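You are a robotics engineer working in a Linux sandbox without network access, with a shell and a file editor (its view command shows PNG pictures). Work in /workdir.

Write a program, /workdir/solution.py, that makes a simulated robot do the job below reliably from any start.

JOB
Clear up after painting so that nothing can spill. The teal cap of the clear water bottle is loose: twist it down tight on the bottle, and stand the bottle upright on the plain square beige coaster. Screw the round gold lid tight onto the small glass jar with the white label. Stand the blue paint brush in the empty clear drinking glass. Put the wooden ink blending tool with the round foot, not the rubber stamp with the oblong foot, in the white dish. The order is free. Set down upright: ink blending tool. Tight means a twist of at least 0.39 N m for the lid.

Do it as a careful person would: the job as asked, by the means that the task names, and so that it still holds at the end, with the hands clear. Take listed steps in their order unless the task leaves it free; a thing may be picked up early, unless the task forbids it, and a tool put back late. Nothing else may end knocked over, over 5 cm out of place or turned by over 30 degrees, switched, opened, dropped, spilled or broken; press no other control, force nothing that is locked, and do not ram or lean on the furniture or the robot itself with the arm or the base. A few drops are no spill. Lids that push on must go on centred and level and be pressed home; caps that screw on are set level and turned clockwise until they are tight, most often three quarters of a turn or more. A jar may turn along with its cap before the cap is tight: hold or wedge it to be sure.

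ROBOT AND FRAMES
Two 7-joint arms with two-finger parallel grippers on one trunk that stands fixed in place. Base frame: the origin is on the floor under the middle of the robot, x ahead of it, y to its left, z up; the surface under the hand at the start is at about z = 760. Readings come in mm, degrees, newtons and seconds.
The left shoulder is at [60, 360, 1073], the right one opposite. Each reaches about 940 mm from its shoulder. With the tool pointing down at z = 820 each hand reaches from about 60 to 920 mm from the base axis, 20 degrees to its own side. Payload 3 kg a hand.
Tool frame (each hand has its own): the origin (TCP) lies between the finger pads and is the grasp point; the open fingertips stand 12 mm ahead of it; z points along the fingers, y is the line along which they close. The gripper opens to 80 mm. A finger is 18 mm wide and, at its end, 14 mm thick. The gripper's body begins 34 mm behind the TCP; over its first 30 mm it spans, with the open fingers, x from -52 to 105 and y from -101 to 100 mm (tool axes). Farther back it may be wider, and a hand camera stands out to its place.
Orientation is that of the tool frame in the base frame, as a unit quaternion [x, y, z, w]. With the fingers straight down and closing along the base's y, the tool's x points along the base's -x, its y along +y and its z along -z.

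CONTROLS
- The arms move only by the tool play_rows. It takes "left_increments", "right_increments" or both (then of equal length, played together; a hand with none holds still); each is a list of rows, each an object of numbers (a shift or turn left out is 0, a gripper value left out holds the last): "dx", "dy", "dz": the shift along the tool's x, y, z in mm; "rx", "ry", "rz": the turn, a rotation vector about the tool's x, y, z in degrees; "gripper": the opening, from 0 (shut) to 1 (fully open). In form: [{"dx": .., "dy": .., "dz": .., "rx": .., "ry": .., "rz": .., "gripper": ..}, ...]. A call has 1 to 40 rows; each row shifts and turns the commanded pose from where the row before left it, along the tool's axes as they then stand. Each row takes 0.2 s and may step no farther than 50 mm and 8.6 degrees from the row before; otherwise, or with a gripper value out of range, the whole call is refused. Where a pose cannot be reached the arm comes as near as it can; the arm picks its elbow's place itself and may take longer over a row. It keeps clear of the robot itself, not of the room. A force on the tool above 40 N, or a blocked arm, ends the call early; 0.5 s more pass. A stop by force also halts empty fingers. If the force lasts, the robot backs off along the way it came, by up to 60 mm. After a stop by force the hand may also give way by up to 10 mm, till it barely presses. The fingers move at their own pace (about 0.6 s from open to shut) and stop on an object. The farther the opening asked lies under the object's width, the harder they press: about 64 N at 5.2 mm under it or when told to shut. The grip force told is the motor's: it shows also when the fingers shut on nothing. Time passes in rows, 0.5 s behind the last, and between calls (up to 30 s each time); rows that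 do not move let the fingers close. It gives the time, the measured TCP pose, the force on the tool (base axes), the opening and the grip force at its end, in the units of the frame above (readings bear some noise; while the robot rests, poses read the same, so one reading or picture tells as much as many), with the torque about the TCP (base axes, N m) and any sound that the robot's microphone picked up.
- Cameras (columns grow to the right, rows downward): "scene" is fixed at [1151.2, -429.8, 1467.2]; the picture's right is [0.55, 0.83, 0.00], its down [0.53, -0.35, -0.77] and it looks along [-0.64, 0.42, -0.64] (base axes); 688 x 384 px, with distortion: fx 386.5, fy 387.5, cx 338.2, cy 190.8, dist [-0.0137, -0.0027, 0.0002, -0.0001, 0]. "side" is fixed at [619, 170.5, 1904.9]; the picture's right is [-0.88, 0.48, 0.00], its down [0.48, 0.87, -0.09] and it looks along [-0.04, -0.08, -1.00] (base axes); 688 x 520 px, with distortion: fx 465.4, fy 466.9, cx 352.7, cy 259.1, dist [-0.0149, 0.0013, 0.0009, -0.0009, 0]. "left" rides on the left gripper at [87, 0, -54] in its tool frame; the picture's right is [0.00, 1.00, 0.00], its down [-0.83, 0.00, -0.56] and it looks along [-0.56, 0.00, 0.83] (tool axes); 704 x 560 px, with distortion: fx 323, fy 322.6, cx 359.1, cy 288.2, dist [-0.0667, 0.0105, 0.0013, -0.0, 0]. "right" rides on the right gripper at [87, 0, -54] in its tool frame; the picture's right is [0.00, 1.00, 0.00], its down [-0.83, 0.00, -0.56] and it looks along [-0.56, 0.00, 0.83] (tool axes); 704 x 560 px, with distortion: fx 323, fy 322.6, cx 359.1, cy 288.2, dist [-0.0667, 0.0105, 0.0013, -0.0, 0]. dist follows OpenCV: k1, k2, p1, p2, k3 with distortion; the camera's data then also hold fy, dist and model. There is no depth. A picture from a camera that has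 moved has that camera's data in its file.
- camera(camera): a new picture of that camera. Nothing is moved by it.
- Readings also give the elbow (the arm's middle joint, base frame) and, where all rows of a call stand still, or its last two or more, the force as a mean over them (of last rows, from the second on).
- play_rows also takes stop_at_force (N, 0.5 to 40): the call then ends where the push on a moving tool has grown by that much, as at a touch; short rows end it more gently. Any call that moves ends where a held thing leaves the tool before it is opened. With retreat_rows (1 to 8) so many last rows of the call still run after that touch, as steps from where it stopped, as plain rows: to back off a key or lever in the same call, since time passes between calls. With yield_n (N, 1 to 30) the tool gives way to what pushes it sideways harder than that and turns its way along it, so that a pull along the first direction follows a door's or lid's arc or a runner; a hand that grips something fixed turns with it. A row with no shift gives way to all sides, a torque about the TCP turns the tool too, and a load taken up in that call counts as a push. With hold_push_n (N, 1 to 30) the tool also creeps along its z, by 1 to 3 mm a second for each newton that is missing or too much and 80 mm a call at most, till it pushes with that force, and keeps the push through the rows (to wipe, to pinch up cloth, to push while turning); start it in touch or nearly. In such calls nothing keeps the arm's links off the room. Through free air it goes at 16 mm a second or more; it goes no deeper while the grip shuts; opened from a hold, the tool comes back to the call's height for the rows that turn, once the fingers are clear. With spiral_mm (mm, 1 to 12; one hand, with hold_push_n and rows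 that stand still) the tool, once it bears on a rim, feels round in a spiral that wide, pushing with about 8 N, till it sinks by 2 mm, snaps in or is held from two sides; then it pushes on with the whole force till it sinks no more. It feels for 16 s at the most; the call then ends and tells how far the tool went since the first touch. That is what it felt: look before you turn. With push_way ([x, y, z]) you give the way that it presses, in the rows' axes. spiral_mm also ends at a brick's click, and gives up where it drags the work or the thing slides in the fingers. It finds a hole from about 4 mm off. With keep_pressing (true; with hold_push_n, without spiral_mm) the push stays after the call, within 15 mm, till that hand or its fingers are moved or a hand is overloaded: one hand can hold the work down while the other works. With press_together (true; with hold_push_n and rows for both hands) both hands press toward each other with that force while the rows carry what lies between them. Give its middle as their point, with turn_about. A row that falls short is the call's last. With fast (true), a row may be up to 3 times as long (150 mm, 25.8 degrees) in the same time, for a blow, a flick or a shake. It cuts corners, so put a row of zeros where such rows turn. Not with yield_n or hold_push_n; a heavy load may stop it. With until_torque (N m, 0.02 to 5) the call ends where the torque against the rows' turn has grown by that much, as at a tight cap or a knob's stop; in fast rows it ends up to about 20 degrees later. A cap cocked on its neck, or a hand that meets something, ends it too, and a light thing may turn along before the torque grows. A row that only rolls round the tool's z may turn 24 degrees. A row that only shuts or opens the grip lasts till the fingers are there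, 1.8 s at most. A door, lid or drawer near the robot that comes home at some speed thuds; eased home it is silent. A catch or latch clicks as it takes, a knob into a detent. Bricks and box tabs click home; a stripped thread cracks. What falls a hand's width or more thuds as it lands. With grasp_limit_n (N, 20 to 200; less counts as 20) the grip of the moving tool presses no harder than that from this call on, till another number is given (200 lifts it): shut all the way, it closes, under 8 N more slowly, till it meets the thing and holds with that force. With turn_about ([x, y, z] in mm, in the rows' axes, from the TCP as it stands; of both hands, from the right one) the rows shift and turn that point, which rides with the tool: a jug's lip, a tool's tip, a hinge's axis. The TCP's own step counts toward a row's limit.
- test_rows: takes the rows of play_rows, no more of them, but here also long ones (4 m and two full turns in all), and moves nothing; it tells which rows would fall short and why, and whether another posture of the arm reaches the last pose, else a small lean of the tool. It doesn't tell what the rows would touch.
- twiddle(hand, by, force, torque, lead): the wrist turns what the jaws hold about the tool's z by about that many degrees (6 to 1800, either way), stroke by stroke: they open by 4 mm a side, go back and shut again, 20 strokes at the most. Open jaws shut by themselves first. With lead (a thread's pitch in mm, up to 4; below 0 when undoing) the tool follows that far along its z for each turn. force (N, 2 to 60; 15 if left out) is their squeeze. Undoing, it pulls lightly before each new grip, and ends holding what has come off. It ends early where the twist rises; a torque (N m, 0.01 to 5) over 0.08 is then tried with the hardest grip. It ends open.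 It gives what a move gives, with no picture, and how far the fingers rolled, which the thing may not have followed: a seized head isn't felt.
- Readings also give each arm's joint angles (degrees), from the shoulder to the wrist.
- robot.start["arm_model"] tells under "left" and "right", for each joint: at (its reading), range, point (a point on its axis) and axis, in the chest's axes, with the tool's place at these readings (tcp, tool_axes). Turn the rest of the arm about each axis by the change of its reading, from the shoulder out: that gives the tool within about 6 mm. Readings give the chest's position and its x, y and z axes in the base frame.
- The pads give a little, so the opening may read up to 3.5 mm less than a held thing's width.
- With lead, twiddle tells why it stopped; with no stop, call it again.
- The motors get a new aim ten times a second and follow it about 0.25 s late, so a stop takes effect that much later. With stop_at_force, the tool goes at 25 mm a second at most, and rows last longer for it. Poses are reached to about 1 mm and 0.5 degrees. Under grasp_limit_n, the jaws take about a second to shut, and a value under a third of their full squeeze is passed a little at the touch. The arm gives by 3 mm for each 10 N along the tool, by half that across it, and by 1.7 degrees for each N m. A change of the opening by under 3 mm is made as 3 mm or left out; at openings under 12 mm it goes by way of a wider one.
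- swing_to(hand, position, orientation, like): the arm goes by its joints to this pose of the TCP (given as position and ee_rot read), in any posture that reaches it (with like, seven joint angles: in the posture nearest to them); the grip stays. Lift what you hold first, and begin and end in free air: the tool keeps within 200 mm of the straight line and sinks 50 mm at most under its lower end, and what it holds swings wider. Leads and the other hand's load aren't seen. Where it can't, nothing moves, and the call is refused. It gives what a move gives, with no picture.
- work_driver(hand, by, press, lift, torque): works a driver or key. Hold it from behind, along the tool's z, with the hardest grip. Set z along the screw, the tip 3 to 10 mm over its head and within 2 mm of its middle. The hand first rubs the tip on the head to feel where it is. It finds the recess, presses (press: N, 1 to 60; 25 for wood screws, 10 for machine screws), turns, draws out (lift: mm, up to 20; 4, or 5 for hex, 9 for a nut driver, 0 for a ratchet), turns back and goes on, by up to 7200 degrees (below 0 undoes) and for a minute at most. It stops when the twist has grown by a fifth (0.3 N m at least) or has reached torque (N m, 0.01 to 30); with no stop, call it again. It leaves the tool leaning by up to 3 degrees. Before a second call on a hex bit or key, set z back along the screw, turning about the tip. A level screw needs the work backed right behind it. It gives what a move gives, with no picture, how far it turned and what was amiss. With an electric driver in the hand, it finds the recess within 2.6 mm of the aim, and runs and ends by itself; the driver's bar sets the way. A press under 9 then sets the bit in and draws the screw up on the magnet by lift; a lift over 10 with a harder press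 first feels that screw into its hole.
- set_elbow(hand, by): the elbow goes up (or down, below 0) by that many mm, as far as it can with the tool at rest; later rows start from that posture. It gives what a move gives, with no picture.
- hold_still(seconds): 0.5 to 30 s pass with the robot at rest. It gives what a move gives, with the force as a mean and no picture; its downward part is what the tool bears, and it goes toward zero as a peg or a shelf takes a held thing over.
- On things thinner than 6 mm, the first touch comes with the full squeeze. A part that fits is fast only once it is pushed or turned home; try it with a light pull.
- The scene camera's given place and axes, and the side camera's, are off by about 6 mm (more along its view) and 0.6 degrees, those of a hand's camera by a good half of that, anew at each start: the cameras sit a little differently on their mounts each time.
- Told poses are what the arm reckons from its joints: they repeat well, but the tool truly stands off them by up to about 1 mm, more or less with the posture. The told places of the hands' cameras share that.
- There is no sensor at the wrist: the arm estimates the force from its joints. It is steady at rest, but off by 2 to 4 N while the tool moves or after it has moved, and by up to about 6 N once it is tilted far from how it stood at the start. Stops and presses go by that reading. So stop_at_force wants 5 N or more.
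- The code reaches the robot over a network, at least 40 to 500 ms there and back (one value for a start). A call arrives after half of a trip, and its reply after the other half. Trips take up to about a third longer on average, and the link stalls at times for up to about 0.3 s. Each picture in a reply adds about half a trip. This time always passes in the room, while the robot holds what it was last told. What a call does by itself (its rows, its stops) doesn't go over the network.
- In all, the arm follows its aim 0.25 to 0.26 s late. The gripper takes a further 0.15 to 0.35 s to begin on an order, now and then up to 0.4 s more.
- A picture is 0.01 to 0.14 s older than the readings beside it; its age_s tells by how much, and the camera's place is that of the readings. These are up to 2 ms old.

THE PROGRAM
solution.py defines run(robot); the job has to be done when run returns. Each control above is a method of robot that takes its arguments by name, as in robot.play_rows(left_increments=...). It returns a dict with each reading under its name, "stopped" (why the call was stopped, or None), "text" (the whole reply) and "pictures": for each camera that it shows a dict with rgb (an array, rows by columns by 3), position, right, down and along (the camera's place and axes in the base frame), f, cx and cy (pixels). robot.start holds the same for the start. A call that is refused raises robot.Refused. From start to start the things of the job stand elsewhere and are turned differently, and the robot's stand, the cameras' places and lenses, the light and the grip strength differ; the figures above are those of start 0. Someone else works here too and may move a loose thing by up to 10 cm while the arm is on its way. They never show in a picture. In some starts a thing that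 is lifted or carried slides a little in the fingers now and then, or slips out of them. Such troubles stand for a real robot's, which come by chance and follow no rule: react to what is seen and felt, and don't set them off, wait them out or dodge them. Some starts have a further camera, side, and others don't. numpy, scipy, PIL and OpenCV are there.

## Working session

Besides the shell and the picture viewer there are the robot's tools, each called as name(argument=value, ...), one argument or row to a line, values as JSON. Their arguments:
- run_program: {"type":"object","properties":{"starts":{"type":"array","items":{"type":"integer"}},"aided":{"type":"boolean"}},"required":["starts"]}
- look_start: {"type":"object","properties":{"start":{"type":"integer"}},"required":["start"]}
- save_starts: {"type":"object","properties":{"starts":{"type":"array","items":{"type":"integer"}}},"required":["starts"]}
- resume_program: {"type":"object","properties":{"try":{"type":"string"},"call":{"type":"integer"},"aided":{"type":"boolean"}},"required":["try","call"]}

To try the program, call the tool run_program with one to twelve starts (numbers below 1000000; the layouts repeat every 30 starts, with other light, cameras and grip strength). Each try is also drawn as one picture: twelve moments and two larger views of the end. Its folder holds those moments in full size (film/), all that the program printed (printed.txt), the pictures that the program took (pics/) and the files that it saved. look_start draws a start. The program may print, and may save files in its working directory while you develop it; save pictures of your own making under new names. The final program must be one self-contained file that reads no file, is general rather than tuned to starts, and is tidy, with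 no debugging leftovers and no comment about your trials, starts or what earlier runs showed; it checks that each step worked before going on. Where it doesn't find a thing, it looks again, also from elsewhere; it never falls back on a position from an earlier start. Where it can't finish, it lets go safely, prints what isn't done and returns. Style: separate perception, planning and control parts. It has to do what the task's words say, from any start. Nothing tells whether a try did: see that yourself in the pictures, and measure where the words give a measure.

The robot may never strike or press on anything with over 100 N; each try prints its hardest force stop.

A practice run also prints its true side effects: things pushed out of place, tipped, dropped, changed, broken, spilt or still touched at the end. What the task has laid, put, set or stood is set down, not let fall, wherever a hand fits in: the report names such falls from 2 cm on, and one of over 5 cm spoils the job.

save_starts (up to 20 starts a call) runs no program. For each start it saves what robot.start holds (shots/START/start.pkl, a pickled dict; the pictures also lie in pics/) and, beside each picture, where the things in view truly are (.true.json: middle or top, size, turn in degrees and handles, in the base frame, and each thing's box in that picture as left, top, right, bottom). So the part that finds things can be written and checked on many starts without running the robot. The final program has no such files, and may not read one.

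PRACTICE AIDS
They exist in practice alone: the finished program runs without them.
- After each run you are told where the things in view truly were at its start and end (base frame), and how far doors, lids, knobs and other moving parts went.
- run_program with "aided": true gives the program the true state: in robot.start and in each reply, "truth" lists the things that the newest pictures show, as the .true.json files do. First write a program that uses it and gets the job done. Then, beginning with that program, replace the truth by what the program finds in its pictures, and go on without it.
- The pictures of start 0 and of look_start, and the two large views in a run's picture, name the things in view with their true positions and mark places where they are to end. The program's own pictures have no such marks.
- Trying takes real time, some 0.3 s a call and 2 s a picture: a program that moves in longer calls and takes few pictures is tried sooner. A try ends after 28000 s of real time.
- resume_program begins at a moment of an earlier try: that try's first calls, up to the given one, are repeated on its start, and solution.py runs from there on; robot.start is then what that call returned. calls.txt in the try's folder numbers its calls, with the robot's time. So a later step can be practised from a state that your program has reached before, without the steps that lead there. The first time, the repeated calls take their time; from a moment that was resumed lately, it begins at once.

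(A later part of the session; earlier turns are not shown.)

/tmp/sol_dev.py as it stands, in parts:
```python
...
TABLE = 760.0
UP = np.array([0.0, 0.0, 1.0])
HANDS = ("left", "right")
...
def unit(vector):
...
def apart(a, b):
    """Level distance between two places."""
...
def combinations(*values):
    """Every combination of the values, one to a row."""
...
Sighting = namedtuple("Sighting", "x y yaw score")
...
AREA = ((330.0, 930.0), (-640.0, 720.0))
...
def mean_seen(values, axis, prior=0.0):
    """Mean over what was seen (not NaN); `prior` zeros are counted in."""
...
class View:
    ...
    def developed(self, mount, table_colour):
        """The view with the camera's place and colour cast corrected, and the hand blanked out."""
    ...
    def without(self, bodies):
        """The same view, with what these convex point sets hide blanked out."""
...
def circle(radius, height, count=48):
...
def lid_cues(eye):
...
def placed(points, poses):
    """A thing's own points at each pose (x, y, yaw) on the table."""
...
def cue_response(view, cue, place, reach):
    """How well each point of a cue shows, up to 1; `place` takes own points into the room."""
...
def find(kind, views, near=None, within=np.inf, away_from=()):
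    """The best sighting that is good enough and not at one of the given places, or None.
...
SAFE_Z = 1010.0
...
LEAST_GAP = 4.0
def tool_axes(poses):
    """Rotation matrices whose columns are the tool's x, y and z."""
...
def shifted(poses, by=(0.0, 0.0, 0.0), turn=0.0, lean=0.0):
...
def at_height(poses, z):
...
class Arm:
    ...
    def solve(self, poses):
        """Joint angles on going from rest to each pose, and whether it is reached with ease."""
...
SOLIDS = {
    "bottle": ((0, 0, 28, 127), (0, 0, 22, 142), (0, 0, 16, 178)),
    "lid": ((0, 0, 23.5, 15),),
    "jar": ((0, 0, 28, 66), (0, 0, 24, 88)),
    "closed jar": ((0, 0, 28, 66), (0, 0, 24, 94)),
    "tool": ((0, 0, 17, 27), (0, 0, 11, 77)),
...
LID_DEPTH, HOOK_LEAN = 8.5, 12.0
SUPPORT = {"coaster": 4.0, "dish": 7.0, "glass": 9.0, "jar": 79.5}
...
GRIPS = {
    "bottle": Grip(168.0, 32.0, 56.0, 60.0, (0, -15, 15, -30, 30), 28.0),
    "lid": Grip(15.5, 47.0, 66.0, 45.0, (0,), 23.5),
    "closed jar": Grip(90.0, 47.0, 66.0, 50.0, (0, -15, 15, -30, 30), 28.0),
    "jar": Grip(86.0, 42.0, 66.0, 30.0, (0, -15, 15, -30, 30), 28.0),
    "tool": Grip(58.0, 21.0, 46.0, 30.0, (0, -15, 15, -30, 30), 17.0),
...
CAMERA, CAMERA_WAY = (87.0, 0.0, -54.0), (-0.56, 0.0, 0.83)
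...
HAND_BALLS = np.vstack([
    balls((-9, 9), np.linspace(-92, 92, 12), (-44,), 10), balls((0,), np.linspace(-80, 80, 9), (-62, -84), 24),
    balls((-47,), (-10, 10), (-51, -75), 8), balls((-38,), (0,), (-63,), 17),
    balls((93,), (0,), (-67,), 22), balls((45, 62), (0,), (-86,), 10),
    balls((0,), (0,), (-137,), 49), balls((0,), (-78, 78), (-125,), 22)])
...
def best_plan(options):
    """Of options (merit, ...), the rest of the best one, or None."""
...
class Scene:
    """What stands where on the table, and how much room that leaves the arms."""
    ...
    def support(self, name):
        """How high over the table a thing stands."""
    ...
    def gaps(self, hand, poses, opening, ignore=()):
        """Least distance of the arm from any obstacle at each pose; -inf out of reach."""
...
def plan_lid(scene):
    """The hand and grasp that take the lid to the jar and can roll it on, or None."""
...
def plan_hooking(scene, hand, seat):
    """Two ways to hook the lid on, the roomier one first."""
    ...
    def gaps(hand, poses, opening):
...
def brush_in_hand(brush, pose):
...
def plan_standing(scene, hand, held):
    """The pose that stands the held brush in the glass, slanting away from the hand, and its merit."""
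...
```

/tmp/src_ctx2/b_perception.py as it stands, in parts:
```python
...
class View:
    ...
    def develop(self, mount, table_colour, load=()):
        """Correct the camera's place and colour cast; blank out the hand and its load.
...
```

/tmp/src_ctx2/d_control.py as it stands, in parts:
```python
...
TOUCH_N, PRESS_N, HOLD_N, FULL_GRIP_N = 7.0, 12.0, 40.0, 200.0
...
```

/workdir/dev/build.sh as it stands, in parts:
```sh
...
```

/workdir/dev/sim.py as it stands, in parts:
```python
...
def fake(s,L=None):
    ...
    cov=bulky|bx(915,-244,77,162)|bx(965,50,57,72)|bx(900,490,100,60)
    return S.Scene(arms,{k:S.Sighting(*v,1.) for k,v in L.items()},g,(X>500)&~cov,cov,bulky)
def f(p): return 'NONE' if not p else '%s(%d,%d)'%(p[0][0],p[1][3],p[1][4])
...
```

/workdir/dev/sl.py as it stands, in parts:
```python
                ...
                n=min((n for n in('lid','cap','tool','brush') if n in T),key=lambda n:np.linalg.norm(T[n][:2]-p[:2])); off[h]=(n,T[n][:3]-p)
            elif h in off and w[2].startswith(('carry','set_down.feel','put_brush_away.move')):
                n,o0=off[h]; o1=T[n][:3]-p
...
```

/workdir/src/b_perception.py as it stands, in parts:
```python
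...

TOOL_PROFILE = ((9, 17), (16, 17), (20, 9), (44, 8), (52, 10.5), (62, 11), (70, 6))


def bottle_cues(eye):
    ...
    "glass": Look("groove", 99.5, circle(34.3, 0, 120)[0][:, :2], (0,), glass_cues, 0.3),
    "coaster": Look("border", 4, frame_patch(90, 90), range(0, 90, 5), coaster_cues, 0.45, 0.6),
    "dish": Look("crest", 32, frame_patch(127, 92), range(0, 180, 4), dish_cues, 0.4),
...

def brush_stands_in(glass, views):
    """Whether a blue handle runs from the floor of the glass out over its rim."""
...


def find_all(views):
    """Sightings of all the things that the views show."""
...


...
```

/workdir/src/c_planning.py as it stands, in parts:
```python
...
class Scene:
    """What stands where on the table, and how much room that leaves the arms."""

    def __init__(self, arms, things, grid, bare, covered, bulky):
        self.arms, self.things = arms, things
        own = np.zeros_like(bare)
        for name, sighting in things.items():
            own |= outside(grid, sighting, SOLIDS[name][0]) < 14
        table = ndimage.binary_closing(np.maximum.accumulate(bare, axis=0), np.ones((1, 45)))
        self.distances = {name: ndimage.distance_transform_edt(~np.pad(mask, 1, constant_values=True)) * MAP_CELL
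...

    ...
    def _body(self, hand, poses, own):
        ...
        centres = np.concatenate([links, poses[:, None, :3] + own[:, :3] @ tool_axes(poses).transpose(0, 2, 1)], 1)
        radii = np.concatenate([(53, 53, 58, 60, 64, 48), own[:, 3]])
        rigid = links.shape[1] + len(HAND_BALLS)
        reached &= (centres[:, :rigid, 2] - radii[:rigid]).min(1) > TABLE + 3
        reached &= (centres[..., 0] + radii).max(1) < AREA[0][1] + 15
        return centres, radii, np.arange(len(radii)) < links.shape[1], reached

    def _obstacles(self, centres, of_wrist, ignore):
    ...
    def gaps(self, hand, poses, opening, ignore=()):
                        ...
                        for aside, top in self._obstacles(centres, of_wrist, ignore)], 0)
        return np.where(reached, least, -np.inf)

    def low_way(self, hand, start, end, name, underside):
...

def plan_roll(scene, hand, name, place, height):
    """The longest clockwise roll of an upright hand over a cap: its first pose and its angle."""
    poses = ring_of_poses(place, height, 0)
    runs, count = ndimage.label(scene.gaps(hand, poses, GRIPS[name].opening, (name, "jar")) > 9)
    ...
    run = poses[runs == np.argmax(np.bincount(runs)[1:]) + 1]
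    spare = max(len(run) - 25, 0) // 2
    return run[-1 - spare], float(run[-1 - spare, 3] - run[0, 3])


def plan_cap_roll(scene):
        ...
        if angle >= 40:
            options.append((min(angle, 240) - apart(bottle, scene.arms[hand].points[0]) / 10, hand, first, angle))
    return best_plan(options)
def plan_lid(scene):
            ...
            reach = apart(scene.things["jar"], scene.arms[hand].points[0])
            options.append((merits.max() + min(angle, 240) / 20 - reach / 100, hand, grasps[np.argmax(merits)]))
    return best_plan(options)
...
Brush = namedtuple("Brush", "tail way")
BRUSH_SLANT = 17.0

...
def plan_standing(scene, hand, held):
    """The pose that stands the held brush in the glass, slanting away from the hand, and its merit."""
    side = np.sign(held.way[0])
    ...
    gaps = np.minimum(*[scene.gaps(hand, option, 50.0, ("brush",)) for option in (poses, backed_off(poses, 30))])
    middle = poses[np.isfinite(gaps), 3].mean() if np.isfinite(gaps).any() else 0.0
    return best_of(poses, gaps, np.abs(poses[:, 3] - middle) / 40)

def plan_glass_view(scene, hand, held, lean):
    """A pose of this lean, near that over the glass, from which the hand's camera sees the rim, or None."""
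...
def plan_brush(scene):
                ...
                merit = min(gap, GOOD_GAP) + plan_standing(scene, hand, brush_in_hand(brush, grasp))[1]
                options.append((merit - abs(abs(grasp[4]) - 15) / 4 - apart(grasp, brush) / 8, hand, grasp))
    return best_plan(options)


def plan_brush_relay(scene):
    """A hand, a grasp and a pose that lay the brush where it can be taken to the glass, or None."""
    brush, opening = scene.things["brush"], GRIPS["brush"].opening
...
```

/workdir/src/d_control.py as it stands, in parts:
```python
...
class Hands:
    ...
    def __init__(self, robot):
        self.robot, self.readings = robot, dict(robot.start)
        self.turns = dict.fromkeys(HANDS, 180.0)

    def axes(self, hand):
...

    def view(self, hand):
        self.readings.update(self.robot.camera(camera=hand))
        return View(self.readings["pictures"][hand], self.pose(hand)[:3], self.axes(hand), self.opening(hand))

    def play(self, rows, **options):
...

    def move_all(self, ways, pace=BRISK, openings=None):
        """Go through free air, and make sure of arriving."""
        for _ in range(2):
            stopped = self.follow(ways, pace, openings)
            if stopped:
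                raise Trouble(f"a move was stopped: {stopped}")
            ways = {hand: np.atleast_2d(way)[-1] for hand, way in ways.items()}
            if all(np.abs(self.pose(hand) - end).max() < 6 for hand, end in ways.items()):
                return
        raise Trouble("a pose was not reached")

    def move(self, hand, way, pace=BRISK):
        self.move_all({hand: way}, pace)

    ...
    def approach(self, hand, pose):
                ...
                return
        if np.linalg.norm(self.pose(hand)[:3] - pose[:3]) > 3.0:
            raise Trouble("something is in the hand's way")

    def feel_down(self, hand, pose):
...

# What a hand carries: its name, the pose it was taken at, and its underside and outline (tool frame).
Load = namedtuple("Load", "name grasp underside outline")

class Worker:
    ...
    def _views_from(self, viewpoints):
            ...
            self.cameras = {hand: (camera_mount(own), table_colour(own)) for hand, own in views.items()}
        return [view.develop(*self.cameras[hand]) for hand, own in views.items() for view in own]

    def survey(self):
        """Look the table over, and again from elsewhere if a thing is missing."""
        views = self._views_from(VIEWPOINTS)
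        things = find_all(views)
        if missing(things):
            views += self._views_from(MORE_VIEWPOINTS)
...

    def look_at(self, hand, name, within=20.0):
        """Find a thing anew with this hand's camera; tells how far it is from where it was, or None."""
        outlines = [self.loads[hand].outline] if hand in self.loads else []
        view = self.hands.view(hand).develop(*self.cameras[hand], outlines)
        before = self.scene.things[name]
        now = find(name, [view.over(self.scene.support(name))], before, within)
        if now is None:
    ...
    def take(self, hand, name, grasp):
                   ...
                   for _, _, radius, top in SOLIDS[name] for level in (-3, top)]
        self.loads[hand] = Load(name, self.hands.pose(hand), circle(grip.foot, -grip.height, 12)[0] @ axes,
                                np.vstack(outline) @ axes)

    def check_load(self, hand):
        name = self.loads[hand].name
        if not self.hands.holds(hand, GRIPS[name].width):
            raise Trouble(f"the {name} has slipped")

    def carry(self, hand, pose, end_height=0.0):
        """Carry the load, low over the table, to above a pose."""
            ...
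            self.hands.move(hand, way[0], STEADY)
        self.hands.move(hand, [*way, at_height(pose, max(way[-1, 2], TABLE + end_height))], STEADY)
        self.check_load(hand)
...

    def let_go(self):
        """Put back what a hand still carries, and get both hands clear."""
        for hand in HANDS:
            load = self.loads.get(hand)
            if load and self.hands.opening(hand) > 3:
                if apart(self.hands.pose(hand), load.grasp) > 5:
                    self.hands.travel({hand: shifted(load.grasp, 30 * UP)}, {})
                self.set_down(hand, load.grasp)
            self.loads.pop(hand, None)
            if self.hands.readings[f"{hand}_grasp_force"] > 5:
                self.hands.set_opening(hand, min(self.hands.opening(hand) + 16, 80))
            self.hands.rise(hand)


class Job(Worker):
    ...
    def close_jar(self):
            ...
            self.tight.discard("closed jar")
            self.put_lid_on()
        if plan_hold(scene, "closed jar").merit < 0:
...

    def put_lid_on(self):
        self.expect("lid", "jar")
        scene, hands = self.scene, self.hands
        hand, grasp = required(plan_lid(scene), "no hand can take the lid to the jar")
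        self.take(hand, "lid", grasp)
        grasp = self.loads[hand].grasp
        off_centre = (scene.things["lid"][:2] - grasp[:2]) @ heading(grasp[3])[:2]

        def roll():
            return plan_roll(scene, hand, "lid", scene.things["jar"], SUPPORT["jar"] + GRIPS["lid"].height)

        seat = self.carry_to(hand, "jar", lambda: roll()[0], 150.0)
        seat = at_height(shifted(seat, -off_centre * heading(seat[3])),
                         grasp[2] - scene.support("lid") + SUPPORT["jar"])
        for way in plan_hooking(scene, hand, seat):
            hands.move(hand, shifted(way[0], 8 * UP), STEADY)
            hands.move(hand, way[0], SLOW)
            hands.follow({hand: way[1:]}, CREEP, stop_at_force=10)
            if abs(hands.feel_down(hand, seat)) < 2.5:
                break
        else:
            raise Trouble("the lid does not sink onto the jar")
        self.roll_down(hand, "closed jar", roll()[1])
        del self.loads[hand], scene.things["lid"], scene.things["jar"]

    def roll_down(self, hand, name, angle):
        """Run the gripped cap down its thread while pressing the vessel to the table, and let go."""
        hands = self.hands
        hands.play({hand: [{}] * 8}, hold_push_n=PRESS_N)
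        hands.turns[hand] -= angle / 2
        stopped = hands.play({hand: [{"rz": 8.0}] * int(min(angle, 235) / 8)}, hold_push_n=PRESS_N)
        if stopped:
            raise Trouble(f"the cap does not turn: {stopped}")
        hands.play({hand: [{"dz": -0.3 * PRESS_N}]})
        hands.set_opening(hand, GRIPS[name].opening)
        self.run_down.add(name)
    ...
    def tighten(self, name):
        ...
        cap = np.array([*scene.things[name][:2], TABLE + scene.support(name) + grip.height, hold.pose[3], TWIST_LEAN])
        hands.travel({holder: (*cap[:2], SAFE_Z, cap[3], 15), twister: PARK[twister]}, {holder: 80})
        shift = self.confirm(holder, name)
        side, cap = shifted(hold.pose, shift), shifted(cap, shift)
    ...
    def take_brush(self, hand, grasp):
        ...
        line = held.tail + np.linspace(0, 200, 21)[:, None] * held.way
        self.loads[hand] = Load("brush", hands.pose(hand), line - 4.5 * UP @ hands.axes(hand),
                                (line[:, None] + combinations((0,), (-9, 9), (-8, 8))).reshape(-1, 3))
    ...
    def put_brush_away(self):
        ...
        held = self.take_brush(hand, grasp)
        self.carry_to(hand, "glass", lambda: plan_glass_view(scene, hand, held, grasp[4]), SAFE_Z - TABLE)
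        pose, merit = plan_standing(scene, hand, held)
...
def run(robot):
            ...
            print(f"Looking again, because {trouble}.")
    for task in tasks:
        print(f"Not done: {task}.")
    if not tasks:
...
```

```bash
cd /workdir; python3 - <<'E'
import sys; sys.path.insert(0,'dev')
from ed import *
sub('b','coaster_cues, 0.45, 0.6),','coaster_cues, 0.55, 0.6),')
fn('b','find_all','''
def find_all(views, earlier):
    """Sightings of all the things that the views show, given the earlier ones."""
    def find_again(kind, views):
        anywhere, again = find(kind, views), kind in earlier and find(kind, views, earlier[kind], 15.0)
        return again if again and not (anywhere and anywhere.score > 1.3 * again.score) else anywhere

    found = {kind: find(kind, views) for kind in ("bottle", "brush", "closed jar")}
    found.update({kind: find_again(kind, views) for kind in ("glass", "dish")})
    bottles = placed(BOTTLE_HULL, np.array([found["bottle"][:3]])) if found["bottle"] else []
    found["coaster"] = find_again("coaster", [view.without(bottles) for view in views])
    if found["closed jar"] is None:
        found["jar"], found["lid"] = find("jar", views), find("lid", views)
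    gold = [found[kind] for kind in ("closed jar", "jar", "lid") if found.get(kind)]
    found["stamp"] = find("stamp", views, away_from=gold)
    found["tool"] = find("tool", views, away_from=gold + [found["stamp"]] * bool(found["stamp"]))
    if found["glass"] and brush_stands_in(found["glass"], views):
        found["brush"], found["standing brush"] = None, found["glass"]
    return {kind: sighting for kind, sighting in found.items() if sighting}
''')
sub('b','''(62, 11), (70, 6))
''','''(62, 11), (70, 6))
BOTTLE_HULL = np.vstack([circle(radius, height, 16)[0] for height, radius in ((0, 31), (125, 31), (180, 19))])
''','''def brush_stands_in(''','''def lid_sag(view, underside):
    """How far the lid in the hand hangs below the place where its underside should be."""
    sags, cue = np.arange(-1, 11, 0.5), lid_cues(view.eye - underside)[0]
    shown = cue_response(view, cue, lambda points: underside - sags[:, None, None] * UP + points, 1.0)
    return float(sags[np.argmax(mean_seen(shown, 1))])


def brush_stands_in(''')

sub('c','''    """What stands where on the table, and how much room that leaves the arms."""

    def __init__(self, arms, things, grid, bare, covered, bulky):
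        self.arms, self.things = arms, things
''','''    """What stands where on the table, and how much room that leaves the arms.

    `failures` lists the hands and poses at which a move has gone wrong.
    """

    def __init__(self, arms, failures, things, grid, bare, covered, bulky):
        self.arms, self.failures, self.things = arms, failures, things
''',
'''        radii = np.concatenate([(53, 53, 58, 60, 64, 48), own[:, 3]])
        rigid = links.shape[1] + len(HAND_BALLS)
        reached &= (centres[:, :rigid, 2] - radii[:rigid]).min(1) > TABLE + 3
        reached &= (centres[..., 0] + radii).max(1) < AREA[0][1] + 15
        return centres, radii, np.arange(len(radii)) < links.shape[1], reached
''','''        radii = np.tile(np.concatenate([(53, 53, 58, 60, 64, 48), own[:, 3]]), (len(poses), 1))
        rigid = links.shape[1] + len(HAND_BALLS)
        reached &= (centres[..., 2] - radii)[:, :rigid].min(1) > TABLE + 3
        reached &= (centres[..., 0] + radii).max(1) < AREA[0][1] + 15
        # A wrist that is nearly straight may lie to any side of the hand.
        radii[:, 2:6] += np.interp(np.abs(np.degrees(joints[:, 5:6])), (5, 35), (55, 0))
        return centres, radii, np.arange(radii.shape[1]) < links.shape[1], reached
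''',
'''        return np.where(reached, least, -np.inf)
''','''        for failed in (pose for own, pose in self.failures if own == hand):
            alike = (np.abs(poses - failed)[:, [0, 1, 3]] < (50, 50, 25)).all(1)
            least[alike] = np.minimum(least[alike], LEAST_GAP)
        return np.where(reached, least, -np.inf)
''',
'''def plan_roll(scene, hand, name, place, height):
    """The longest clockwise roll of an upright hand over a cap: its first pose and its angle."""
''','''def plan_view(scene, hand, point, pose):
    """The pose nearest to this one from which the hand's camera looks at a point, or None."""
    changes = combinations(*[(-70, -35, 0, 35, 70)] * 2, (0,), (-50, -25, 0, 25, 50), (0, 15))
    poses = pose + changes
    in_sight = unit(np.einsum("ni,nij->nj", point - poses[:, :3], tool_axes(poses)) - CAMERA) @ CAMERA_WAY > 0.9
    usable = in_sight & scene.arms[hand].solve(poses)[1]
    return poses[usable][np.argmin(np.linalg.norm(changes[usable], axis=1))] if usable.any() else None


# How far one hand alone runs a cap down. The jar is light and creeps round under it, so it gets less.
ROLLS = {"bottle": 230.0, "lid": 120.0}


def plan_roll(scene, hand, name, place, height):
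    """A clockwise roll of an upright hand over a cap, as long as there is room: its first pose and its angle."""
''',
'''    spare = max(len(run) - 25, 0) // 2
    return run[-1 - spare], float(run[-1 - spare, 3] - run[0, 3])
''','''    angle = min(float(run[-1, 3] - run[0, 3]), ROLLS[name])
    return shifted(run.mean(0), turn=angle / 2), angle
''',
'options.append((min(angle, 240) - apart(bottle','options.append((angle - apart(bottle',
'merits.max() + min(angle, 240) / 20 -','merits.max() + angle / 10 -',
'''    """The pose that stands the held brush in the glass, slanting away from the hand, and its merit."""''','''    """The pose that stands the held brush in the glass, slanting away from the hand, and its merit."""''',
'''    middle = poses[np.isfinite(gaps), 3]''','''    gaps[~scene.arms[hand].solve(shifted(poses, OVER_GLASS * UP))[1]] = -np.inf
    middle = poses[np.isfinite(gaps), 3]''',
'BRUSH_SLANT = 17.0','BRUSH_SLANT, OVER_GLASS = 17.0, 185.0')
fn('c','plan_glass_view','''
def plan_glass_view(scene, hand, held):
    """A pose from which the hand that holds the brush looks down on the glass, or None."""
    standing, merit = plan_standing(scene, hand, held)
    rim = np.array([*scene.things["glass"][:2], TABLE + SOLIDS["glass"][0][3]])
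    pose = np.array([*standing[:2], standing[2] + OVER_GLASS, standing[3], 20.0])
    return plan_view(scene, hand, rim, pose) if np.isfinite(merit) else None
''')
sub('c','''                options.append((merit - abs(abs(grasp[4]) - 15) / 4 - apart(grasp, brush) / 8, hand, grasp))
    return best_plan(options)
''','''                options.append((merit - abs(abs(grasp[4]) - 15) / 4 - apart(grasp, brush) / 8, hand, grasp))
    for merit, hand, grasp in sorted(options, key=lambda option: -option[0]):
        if np.isfinite(merit) and plan_glass_view(scene, hand, brush_in_hand(brush, grasp)) is not None:
            return hand, grasp
    return None
''')

sub('d','''        self.turns = dict.fromkeys(HANDS, 180.0)
''','''        self.turns, self.failures = dict.fromkeys(HANDS, 180.0), []
''',
'''        if np.linalg.norm(self.pose(hand)[:3] - pose[:3]) > 3.0:
''','''        if np.linalg.norm(self.pose(hand)[:3] - pose[:3]) > 3.0:
            self.failures.append((hand, pose))
''',
'''# What a hand carries: its name, the pose it was taken at, and its underside and outline (tool frame).
Load = namedtuple("Load", "name grasp underside outline")''','''# What a hand carries: its name and width, the pose it was taken at, and its underside and outline (tool frame).
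Load = namedtuple("Load", "name width grasp underside outline")''',
'view.develop(*self.cameras[hand]) for hand','view.developed(*self.cameras[hand]) for hand',
'''        views = self._views_from(VIEWPOINTS)
        things = find_all(views)
''','''        earlier = self.scene.things if self.scene else {}
        views = self._views_from(VIEWPOINTS)
        things = find_all(views, earlier)
''','''            things = find_all(views)
        self.scene = Scene(self.arms, things''','''            things = find_all(views, earlier)
        self.scene = Scene(self.arms, self.hands.failures, things''',
'''    def look_at(self, hand''','''    def view(self, hand):
        return self.hands.view(hand).developed(*self.cameras[hand])

    def look_at(self, hand''',
'''        outlines = [self.loads[hand].outline] if hand in self.loads else []
        view = self.hands.view(hand).develop(*self.cameras[hand], outlines)
        before = self.scene.things[name]
''','''        view, before = self.view(hand), self.scene.things[name]
        if hand in self.loads:
            view = view.without([view.tcp + self.loads[hand].outline @ view.axes.T])
''',
'''Load(name, self.hands.pose(hand), circle(grip.foot, -grip.height, 12)[0] @ axes,
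                                np.vstack(outline) @ axes)''','''Load(name, grip.width, self.hands.pose(hand),
                                circle(grip.foot, -grip.height, 12)[0] @ axes, np.vstack(outline) @ axes)''',
'''Load("brush", hands.pose(hand), line''','''Load("brush", GRIPS["brush"].width, hands.pose(hand), line''',
'lambda: plan_glass_view(scene, hand, held, grasp[4]), SAFE_Z - TABLE)','lambda: plan_glass_view(scene, hand, held), 0.0)',
'at_height(pose, max(way[-1, 2], TABLE + end_height))','at_height(pose, max(way[-1, 2], pose[2], TABLE + end_height))',
'''        hands.travel({holder: (*cap[:2], SAFE_Z, cap[3], 15), twister: PARK[twister]}, {holder: 80})
''','''        lookout = required(plan_view(scene, holder, cap[:3], np.array([*cap[:2], SAFE_Z + 8, cap[3], 15])),
                           f"the {name} cannot be looked at")
        hands.travel({holder: lookout, twister: PARK[twister]}, {holder: 80})
''',
'int(min(angle, 235) / 8)','round(angle / 8)')
fn('d','move_all','''
    def move_all(self, ways, pace=BRISK, openings=None):
        """Go through free air, and make sure of arriving."""
        for _ in range(2):
            stopped = self.follow(ways, pace, openings)
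            ways = {hand: np.atleast_2d(way)[-1] for hand, way in ways.items()}
            missed = [(hand, end) for hand, end in ways.items() if np.abs(self.pose(hand) - end).max() > 6]
            if stopped or not missed:
                break
        self.failures += missed
        if stopped or missed:
            raise Trouble(f"a move was stopped: {stopped}" if stopped else "a pose was not reached")
''')
fn('d','check_load','''
    def check_load(self, hand):
        load = self.loads[hand]
        if not self.hands.holds(hand, load.width):
            raise Trouble(f"the {load.name} has slipped")
''')
fn('d','set_down','''
    def lower(self, hand, pose):
        """Lower the load till it touches; tells how far above the pose that is."""
        way = [at_height(pose, self.hands.pose(hand)[2]), shifted(pose, 10 * UP)]
        self.hands.follow({hand: way}, SLOW, stop_at_force=TOUCH_N)
        return self.hands.feel_down(hand, pose)

    def set_down(self, hand, pose):
        """Lower the load till it stands, let go and rise."""
        name = self.loads[hand].name
        self.lower(hand, pose)
        self.hands.set_opening(hand, GRIPS[name].opening)
        del self.loads[hand]
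        self.scene.things[name] = Sighting(*pose[:2], 0.0, 1.0)
        self.hands.move(hand, shifted(self.hands.pose(hand), 35 * UP), STEADY)
''')
fn('d','let_go','''
    def let_go(self):
        """Put back what a hand still carries, and get both hands clear."""
        for hand in HANDS:
            load = self.loads.pop(hand, None)
            if load and self.hands.opening(hand) > 3:
                self.loads[hand] = load._replace(width=self.hands.opening(hand))
                if apart(self.hands.pose(hand), load.grasp) > 5:
                    self.carry(hand, load.grasp)
                self.set_down(hand, load.grasp)
            if self.hands.readings[f"{hand}_grasp_force"] > 5:
                self.hands.set_opening(hand, min(self.hands.opening(hand) + 16, 80))
            self.hands.rise(hand)
''')
fn('d','put_lid_on','''
    def put_lid_on(self):
        self.expect("lid", "jar")
        scene, hands = self.scene, self.hands
        hand, grasp = required(plan_lid(scene), "no hand can take the lid to the jar")
        self.take(hand, "lid", grasp)
        underside = np.array([*scene.things["lid"][:2], TABLE + scene.support("lid")]) - hands.pose(hand)[:3]
        underside = underside @ hands.axes(hand) * (1, 0, 1)

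        def roll():
            return plan_roll(scene, hand, "lid", scene.things["jar"], SUPPORT["jar"] + GRIPS["lid"].height)

        seat = at_height(self.carry_to(hand, "jar", lambda: roll()[0], 150.0), TABLE + SUPPORT["jar"])
        sag = lid_sag(self.view(hand), hands.pose(hand)[:3] + hands.axes(hand) @ underside)
        self.seat_lid(hand, shifted(seat, sag * UP - tool_axes(seat) @ underside))
        del self.loads[hand]
        self.roll_down(hand, "closed jar", roll()[1])
        del scene.things["lid"], scene.things["jar"]

    def seat_lid(self, hand, seat):
        """Hook the lid over the neck. It is on if it sinks below the rim, or else if the jar rises with it."""
        hands = self.hands
        for way in plan_hooking(self.scene, hand, seat):
            hands.move(hand, shifted(way[0], 8 * UP), STEADY)
            hands.move(hand, way[0], SLOW)
            hands.follow({hand: way[1:]}, CREEP, stop_at_force=10)
            sunk = abs(hands.feel_down(hand, seat)) < LID_DEPTH / 2
            self.check_load(hand)
            if sunk:
                return
            hands.move(hand, shifted(seat, 55 * UP), SLOW)
            if self.look_at(hand, "jar") is None and self.lower(hand, seat) > -LID_DEPTH / 2:
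                return
        raise Trouble("the lid does not sink onto the jar")
''')
sub('d','''    for task in tasks:
        print(f"Not done''','''    with contextlib.suppress(Trouble):
        job.let_go()
    for task in tasks:
        print(f"Not done''')
E
sed -i 's/return S.Scene(arms,{/return S.Scene(arms,[],{/' dev/sim.py
cat > /tmp/t.py <<'E'
import sys; sys.path.insert(0,'/workdir/dev')
from rl import *
S=module('a','b','c')
for d in sorted(glob.glob('runs/01[34]*/log.txt')):
    r=d.split('/')[1]; P,get,cal=views(S,r); txt=open(d).read()
    for n,p in P.items():
        if p['where'].startswith('carry_to') and any(f.startswith('jar') for f in p['finds']):
            m=re.search(r'FIND lid (\S+) (\S+).*?grasp.squeeze +[LR]\[(\S+) (\S+) (\S+)\|(\S+) ',txt,re.S); x,y,a,b,c,t=map(float,m.groups())
            u=(np.array([x-a,y-b,760-c])@S.tool_axes([0,0,0,t,0]))*(1,0,1)
            v=get(n); e=v.tcp+v.axes@u; print(r,u.round(1),S.lid_sag(v,e),round(e[2]-(p['truth']['lid'][2]-7.7),1))
E
python3 /tmp/t.py; time python3 dev/sim.py
```

```text
013_start31 [-0.4  0.  15.6] 0.0 0.0
013_start6 [ 0.6 -0.  16. ] 0.0 0.3
013_start9 [-0.1  0.  15.5] -0.5 0.6
014_start32 [ 0.5 -0.  15.5] -0.5 -0.3
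014_start34 [ 0.2  0.  15.8] 2.5 3.7
014_start41 [-0.5 -0.  15.8] -0.5 0.6
014_start42 [-0.5  0.  16.2] 0.0 0.3
014_start43 [-0.1  0.  15.6] -0.5 -0.5
014_start44 [ 0.1  0.  15.8] 0.0 1.5
014_start51 [-0.2 -0.  15. ] -1.0 0.6
014_start59 [-0.6  0.  15.4] 2.0 3.3
0 tool l(160,0) bot 22/21 l(180,0) lid r(170,0) 120 jar -inf move 69 brush r(87,15) [230. -58.] 4s
1 tool l(180,0) bot 21/21 l(180,0) lid r(170,0) 120 jar 22 r90 brush r(273,15) [290. -58.] 2s
2 tool l(180,0) bot 21/20 r(180,0) lid r(160,0) 120 jar -inf move 111 brush r(313,15) [290. -58.] 4s
3 tool l(170,0) bot 11/22 l(180,0) lid r(160,0) 120 jar 20 r90 brush r(356,0) [300.  73.] 1s
4 tool l(150,-15) bot 22/22 l(180,0) lid r(180,0) 120 jar 5 r50 brush r(74,0) [100.  73.] 2s
5 tool l(170,-15) bot 20/21 l(180,-15) lid r(180,0) 120 jar 5 r70 brush r(329,15) [250. -58.] 2s
6 tool l(180,0) bot 21/22 l(180,0) lid r(150,0) 120 jar 22 l270 brush NONE relay r(258,0)[673.  38. 774. 228.   0.] 3s
7 tool l(180,0) bot 21/22 l(180,0) lid r(210,0) 120 jar 22 r90 brush l(-55,15) [ 90. -58.] 2s
8 tool l(180,0) bot 22/11 l(180,0) lid r(180,0) 120 jar 4 r80 brush r(84,-15) [90. 58.] 2s
9 tool l(150,0) bot -inf/22 r(180,0) lid r(180,0) 120 jar -inf move 180 brush r(205,-15) [300.  58.] 3s
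10 tool l(190,0) bot 21/19 l(180,0) lid r(250,0) 120 jar 8 r90 brush r(330,15) [190. -58.] 2s
11 tool l(110,15) bot 21/21 l(180,0) lid r(140,0) 120 jar 22 r90 brush NONE relay r(118,0)[665.  41. 774. 118.   0.] 3s
12 tool l(150,-15) bot -inf/21 r(180,0) lid r(250,0) 120 jar 15 l290 brush r(270,-28) [350.  45.] 2s
13 tool l(210,-15) bot 12/22 r(180,0) lid r(180,0) 120 jar -inf move 154 brush r(147,-15) [290.  58.] 4s
14 tool l(180,0) bot 21/22 l(180,0) lid r(180,0) 120 jar -inf move 136 brush NONE relay r(119,0)[625. -49. 774. 239.   0.] 4s
15 tool l(180,0) bot 21/22 l(180,0) lid r(180,0) 120 jar 22 l270 brush l(5,28) [ 60. -45.] 2s
16 tool l(180,0) bot 22/22 l(180,0) lid r(180,0) 120 jar -inf move 88 brush r(106,15) [250. -58.] 4s
17 tool l(180,0) bot 22/22 l(180,0) lid r(180,0) 120 jar -inf move 99 brush l(5,15) [ 40. -58.] 5s
18 tool l(140,15) bot 22/22 l(180,0) lid r(100,0) 120 jar 22 r90 brush l(13,15) [ 60. -58.] 3s
19 tool l(180,0) bot 22/22 l(180,0) lid r(220,0) 120 jar 22 r90 brush r(108,15) [260. -58.] 2s
20 tool l(170,-15) bot 22/22 l(180,0) lid r(200,0) 120 jar 21 l280 brush NONE relay r(243,0)[665.  -1. 774. 243.   0.] 3s
21 tool l(150,-15) bot -inf/-inf l(180,0) [ 660. -130.  760.] lid r(180,0) 120 jar -inf move 103 brush r(226,-15) [330.  58.] 6s
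22 tool l(180,0) bot 21/21 l(180,0) lid r(110,0) 120 jar 22 r90 brush l(260,0) [ 90. -73.] 2s
23 tool l(180,0) bot 22/22 l(180,0) lid r(200,0) 120 jar 21 r110 brush l(78,-15) [200.  58.] 2s
24 tool r(180,-15) bot 21/22 l(180,0) lid r(180,0) 120 jar -inf move 153 brush r(362,-15) [80. 58.] 4s
25 tool l(180,0) bot 18/16 r(180,0) lid r(180,0) 120 jar -inf move 30 brush r(60,15) [180. -58.] 4s
26 tool l(200,0) bot 21/22 l(180,0) lid r(130,0) 120 jar 16 r50 brush r(171,15) [300. -58.] 2s
27 tool l(90,-30) bot 21/21 r(180,0) lid r(250,0) 120 jar 19 r110 brush r(268,-15) [320.  58.] 2s
28 tool l(160,-15) bot 22/22 r(180,0) lid r(180,0) 120 jar -inf move 123 brush r(292,15) [270. -58.] 4s
29 tool l(220,0) bot 21/19 l(180,0) lid r(270,0) 120 jar 18 r70 brush NONE relay r(104,0)[662. -50. 774. 104.   0.] 3s
real	1m27.024s
user	1m26.054s
sys	0m0.597s
```

```bash
cd /workdir
dev/build.sh dev
```

```text
1621 solution.py
```

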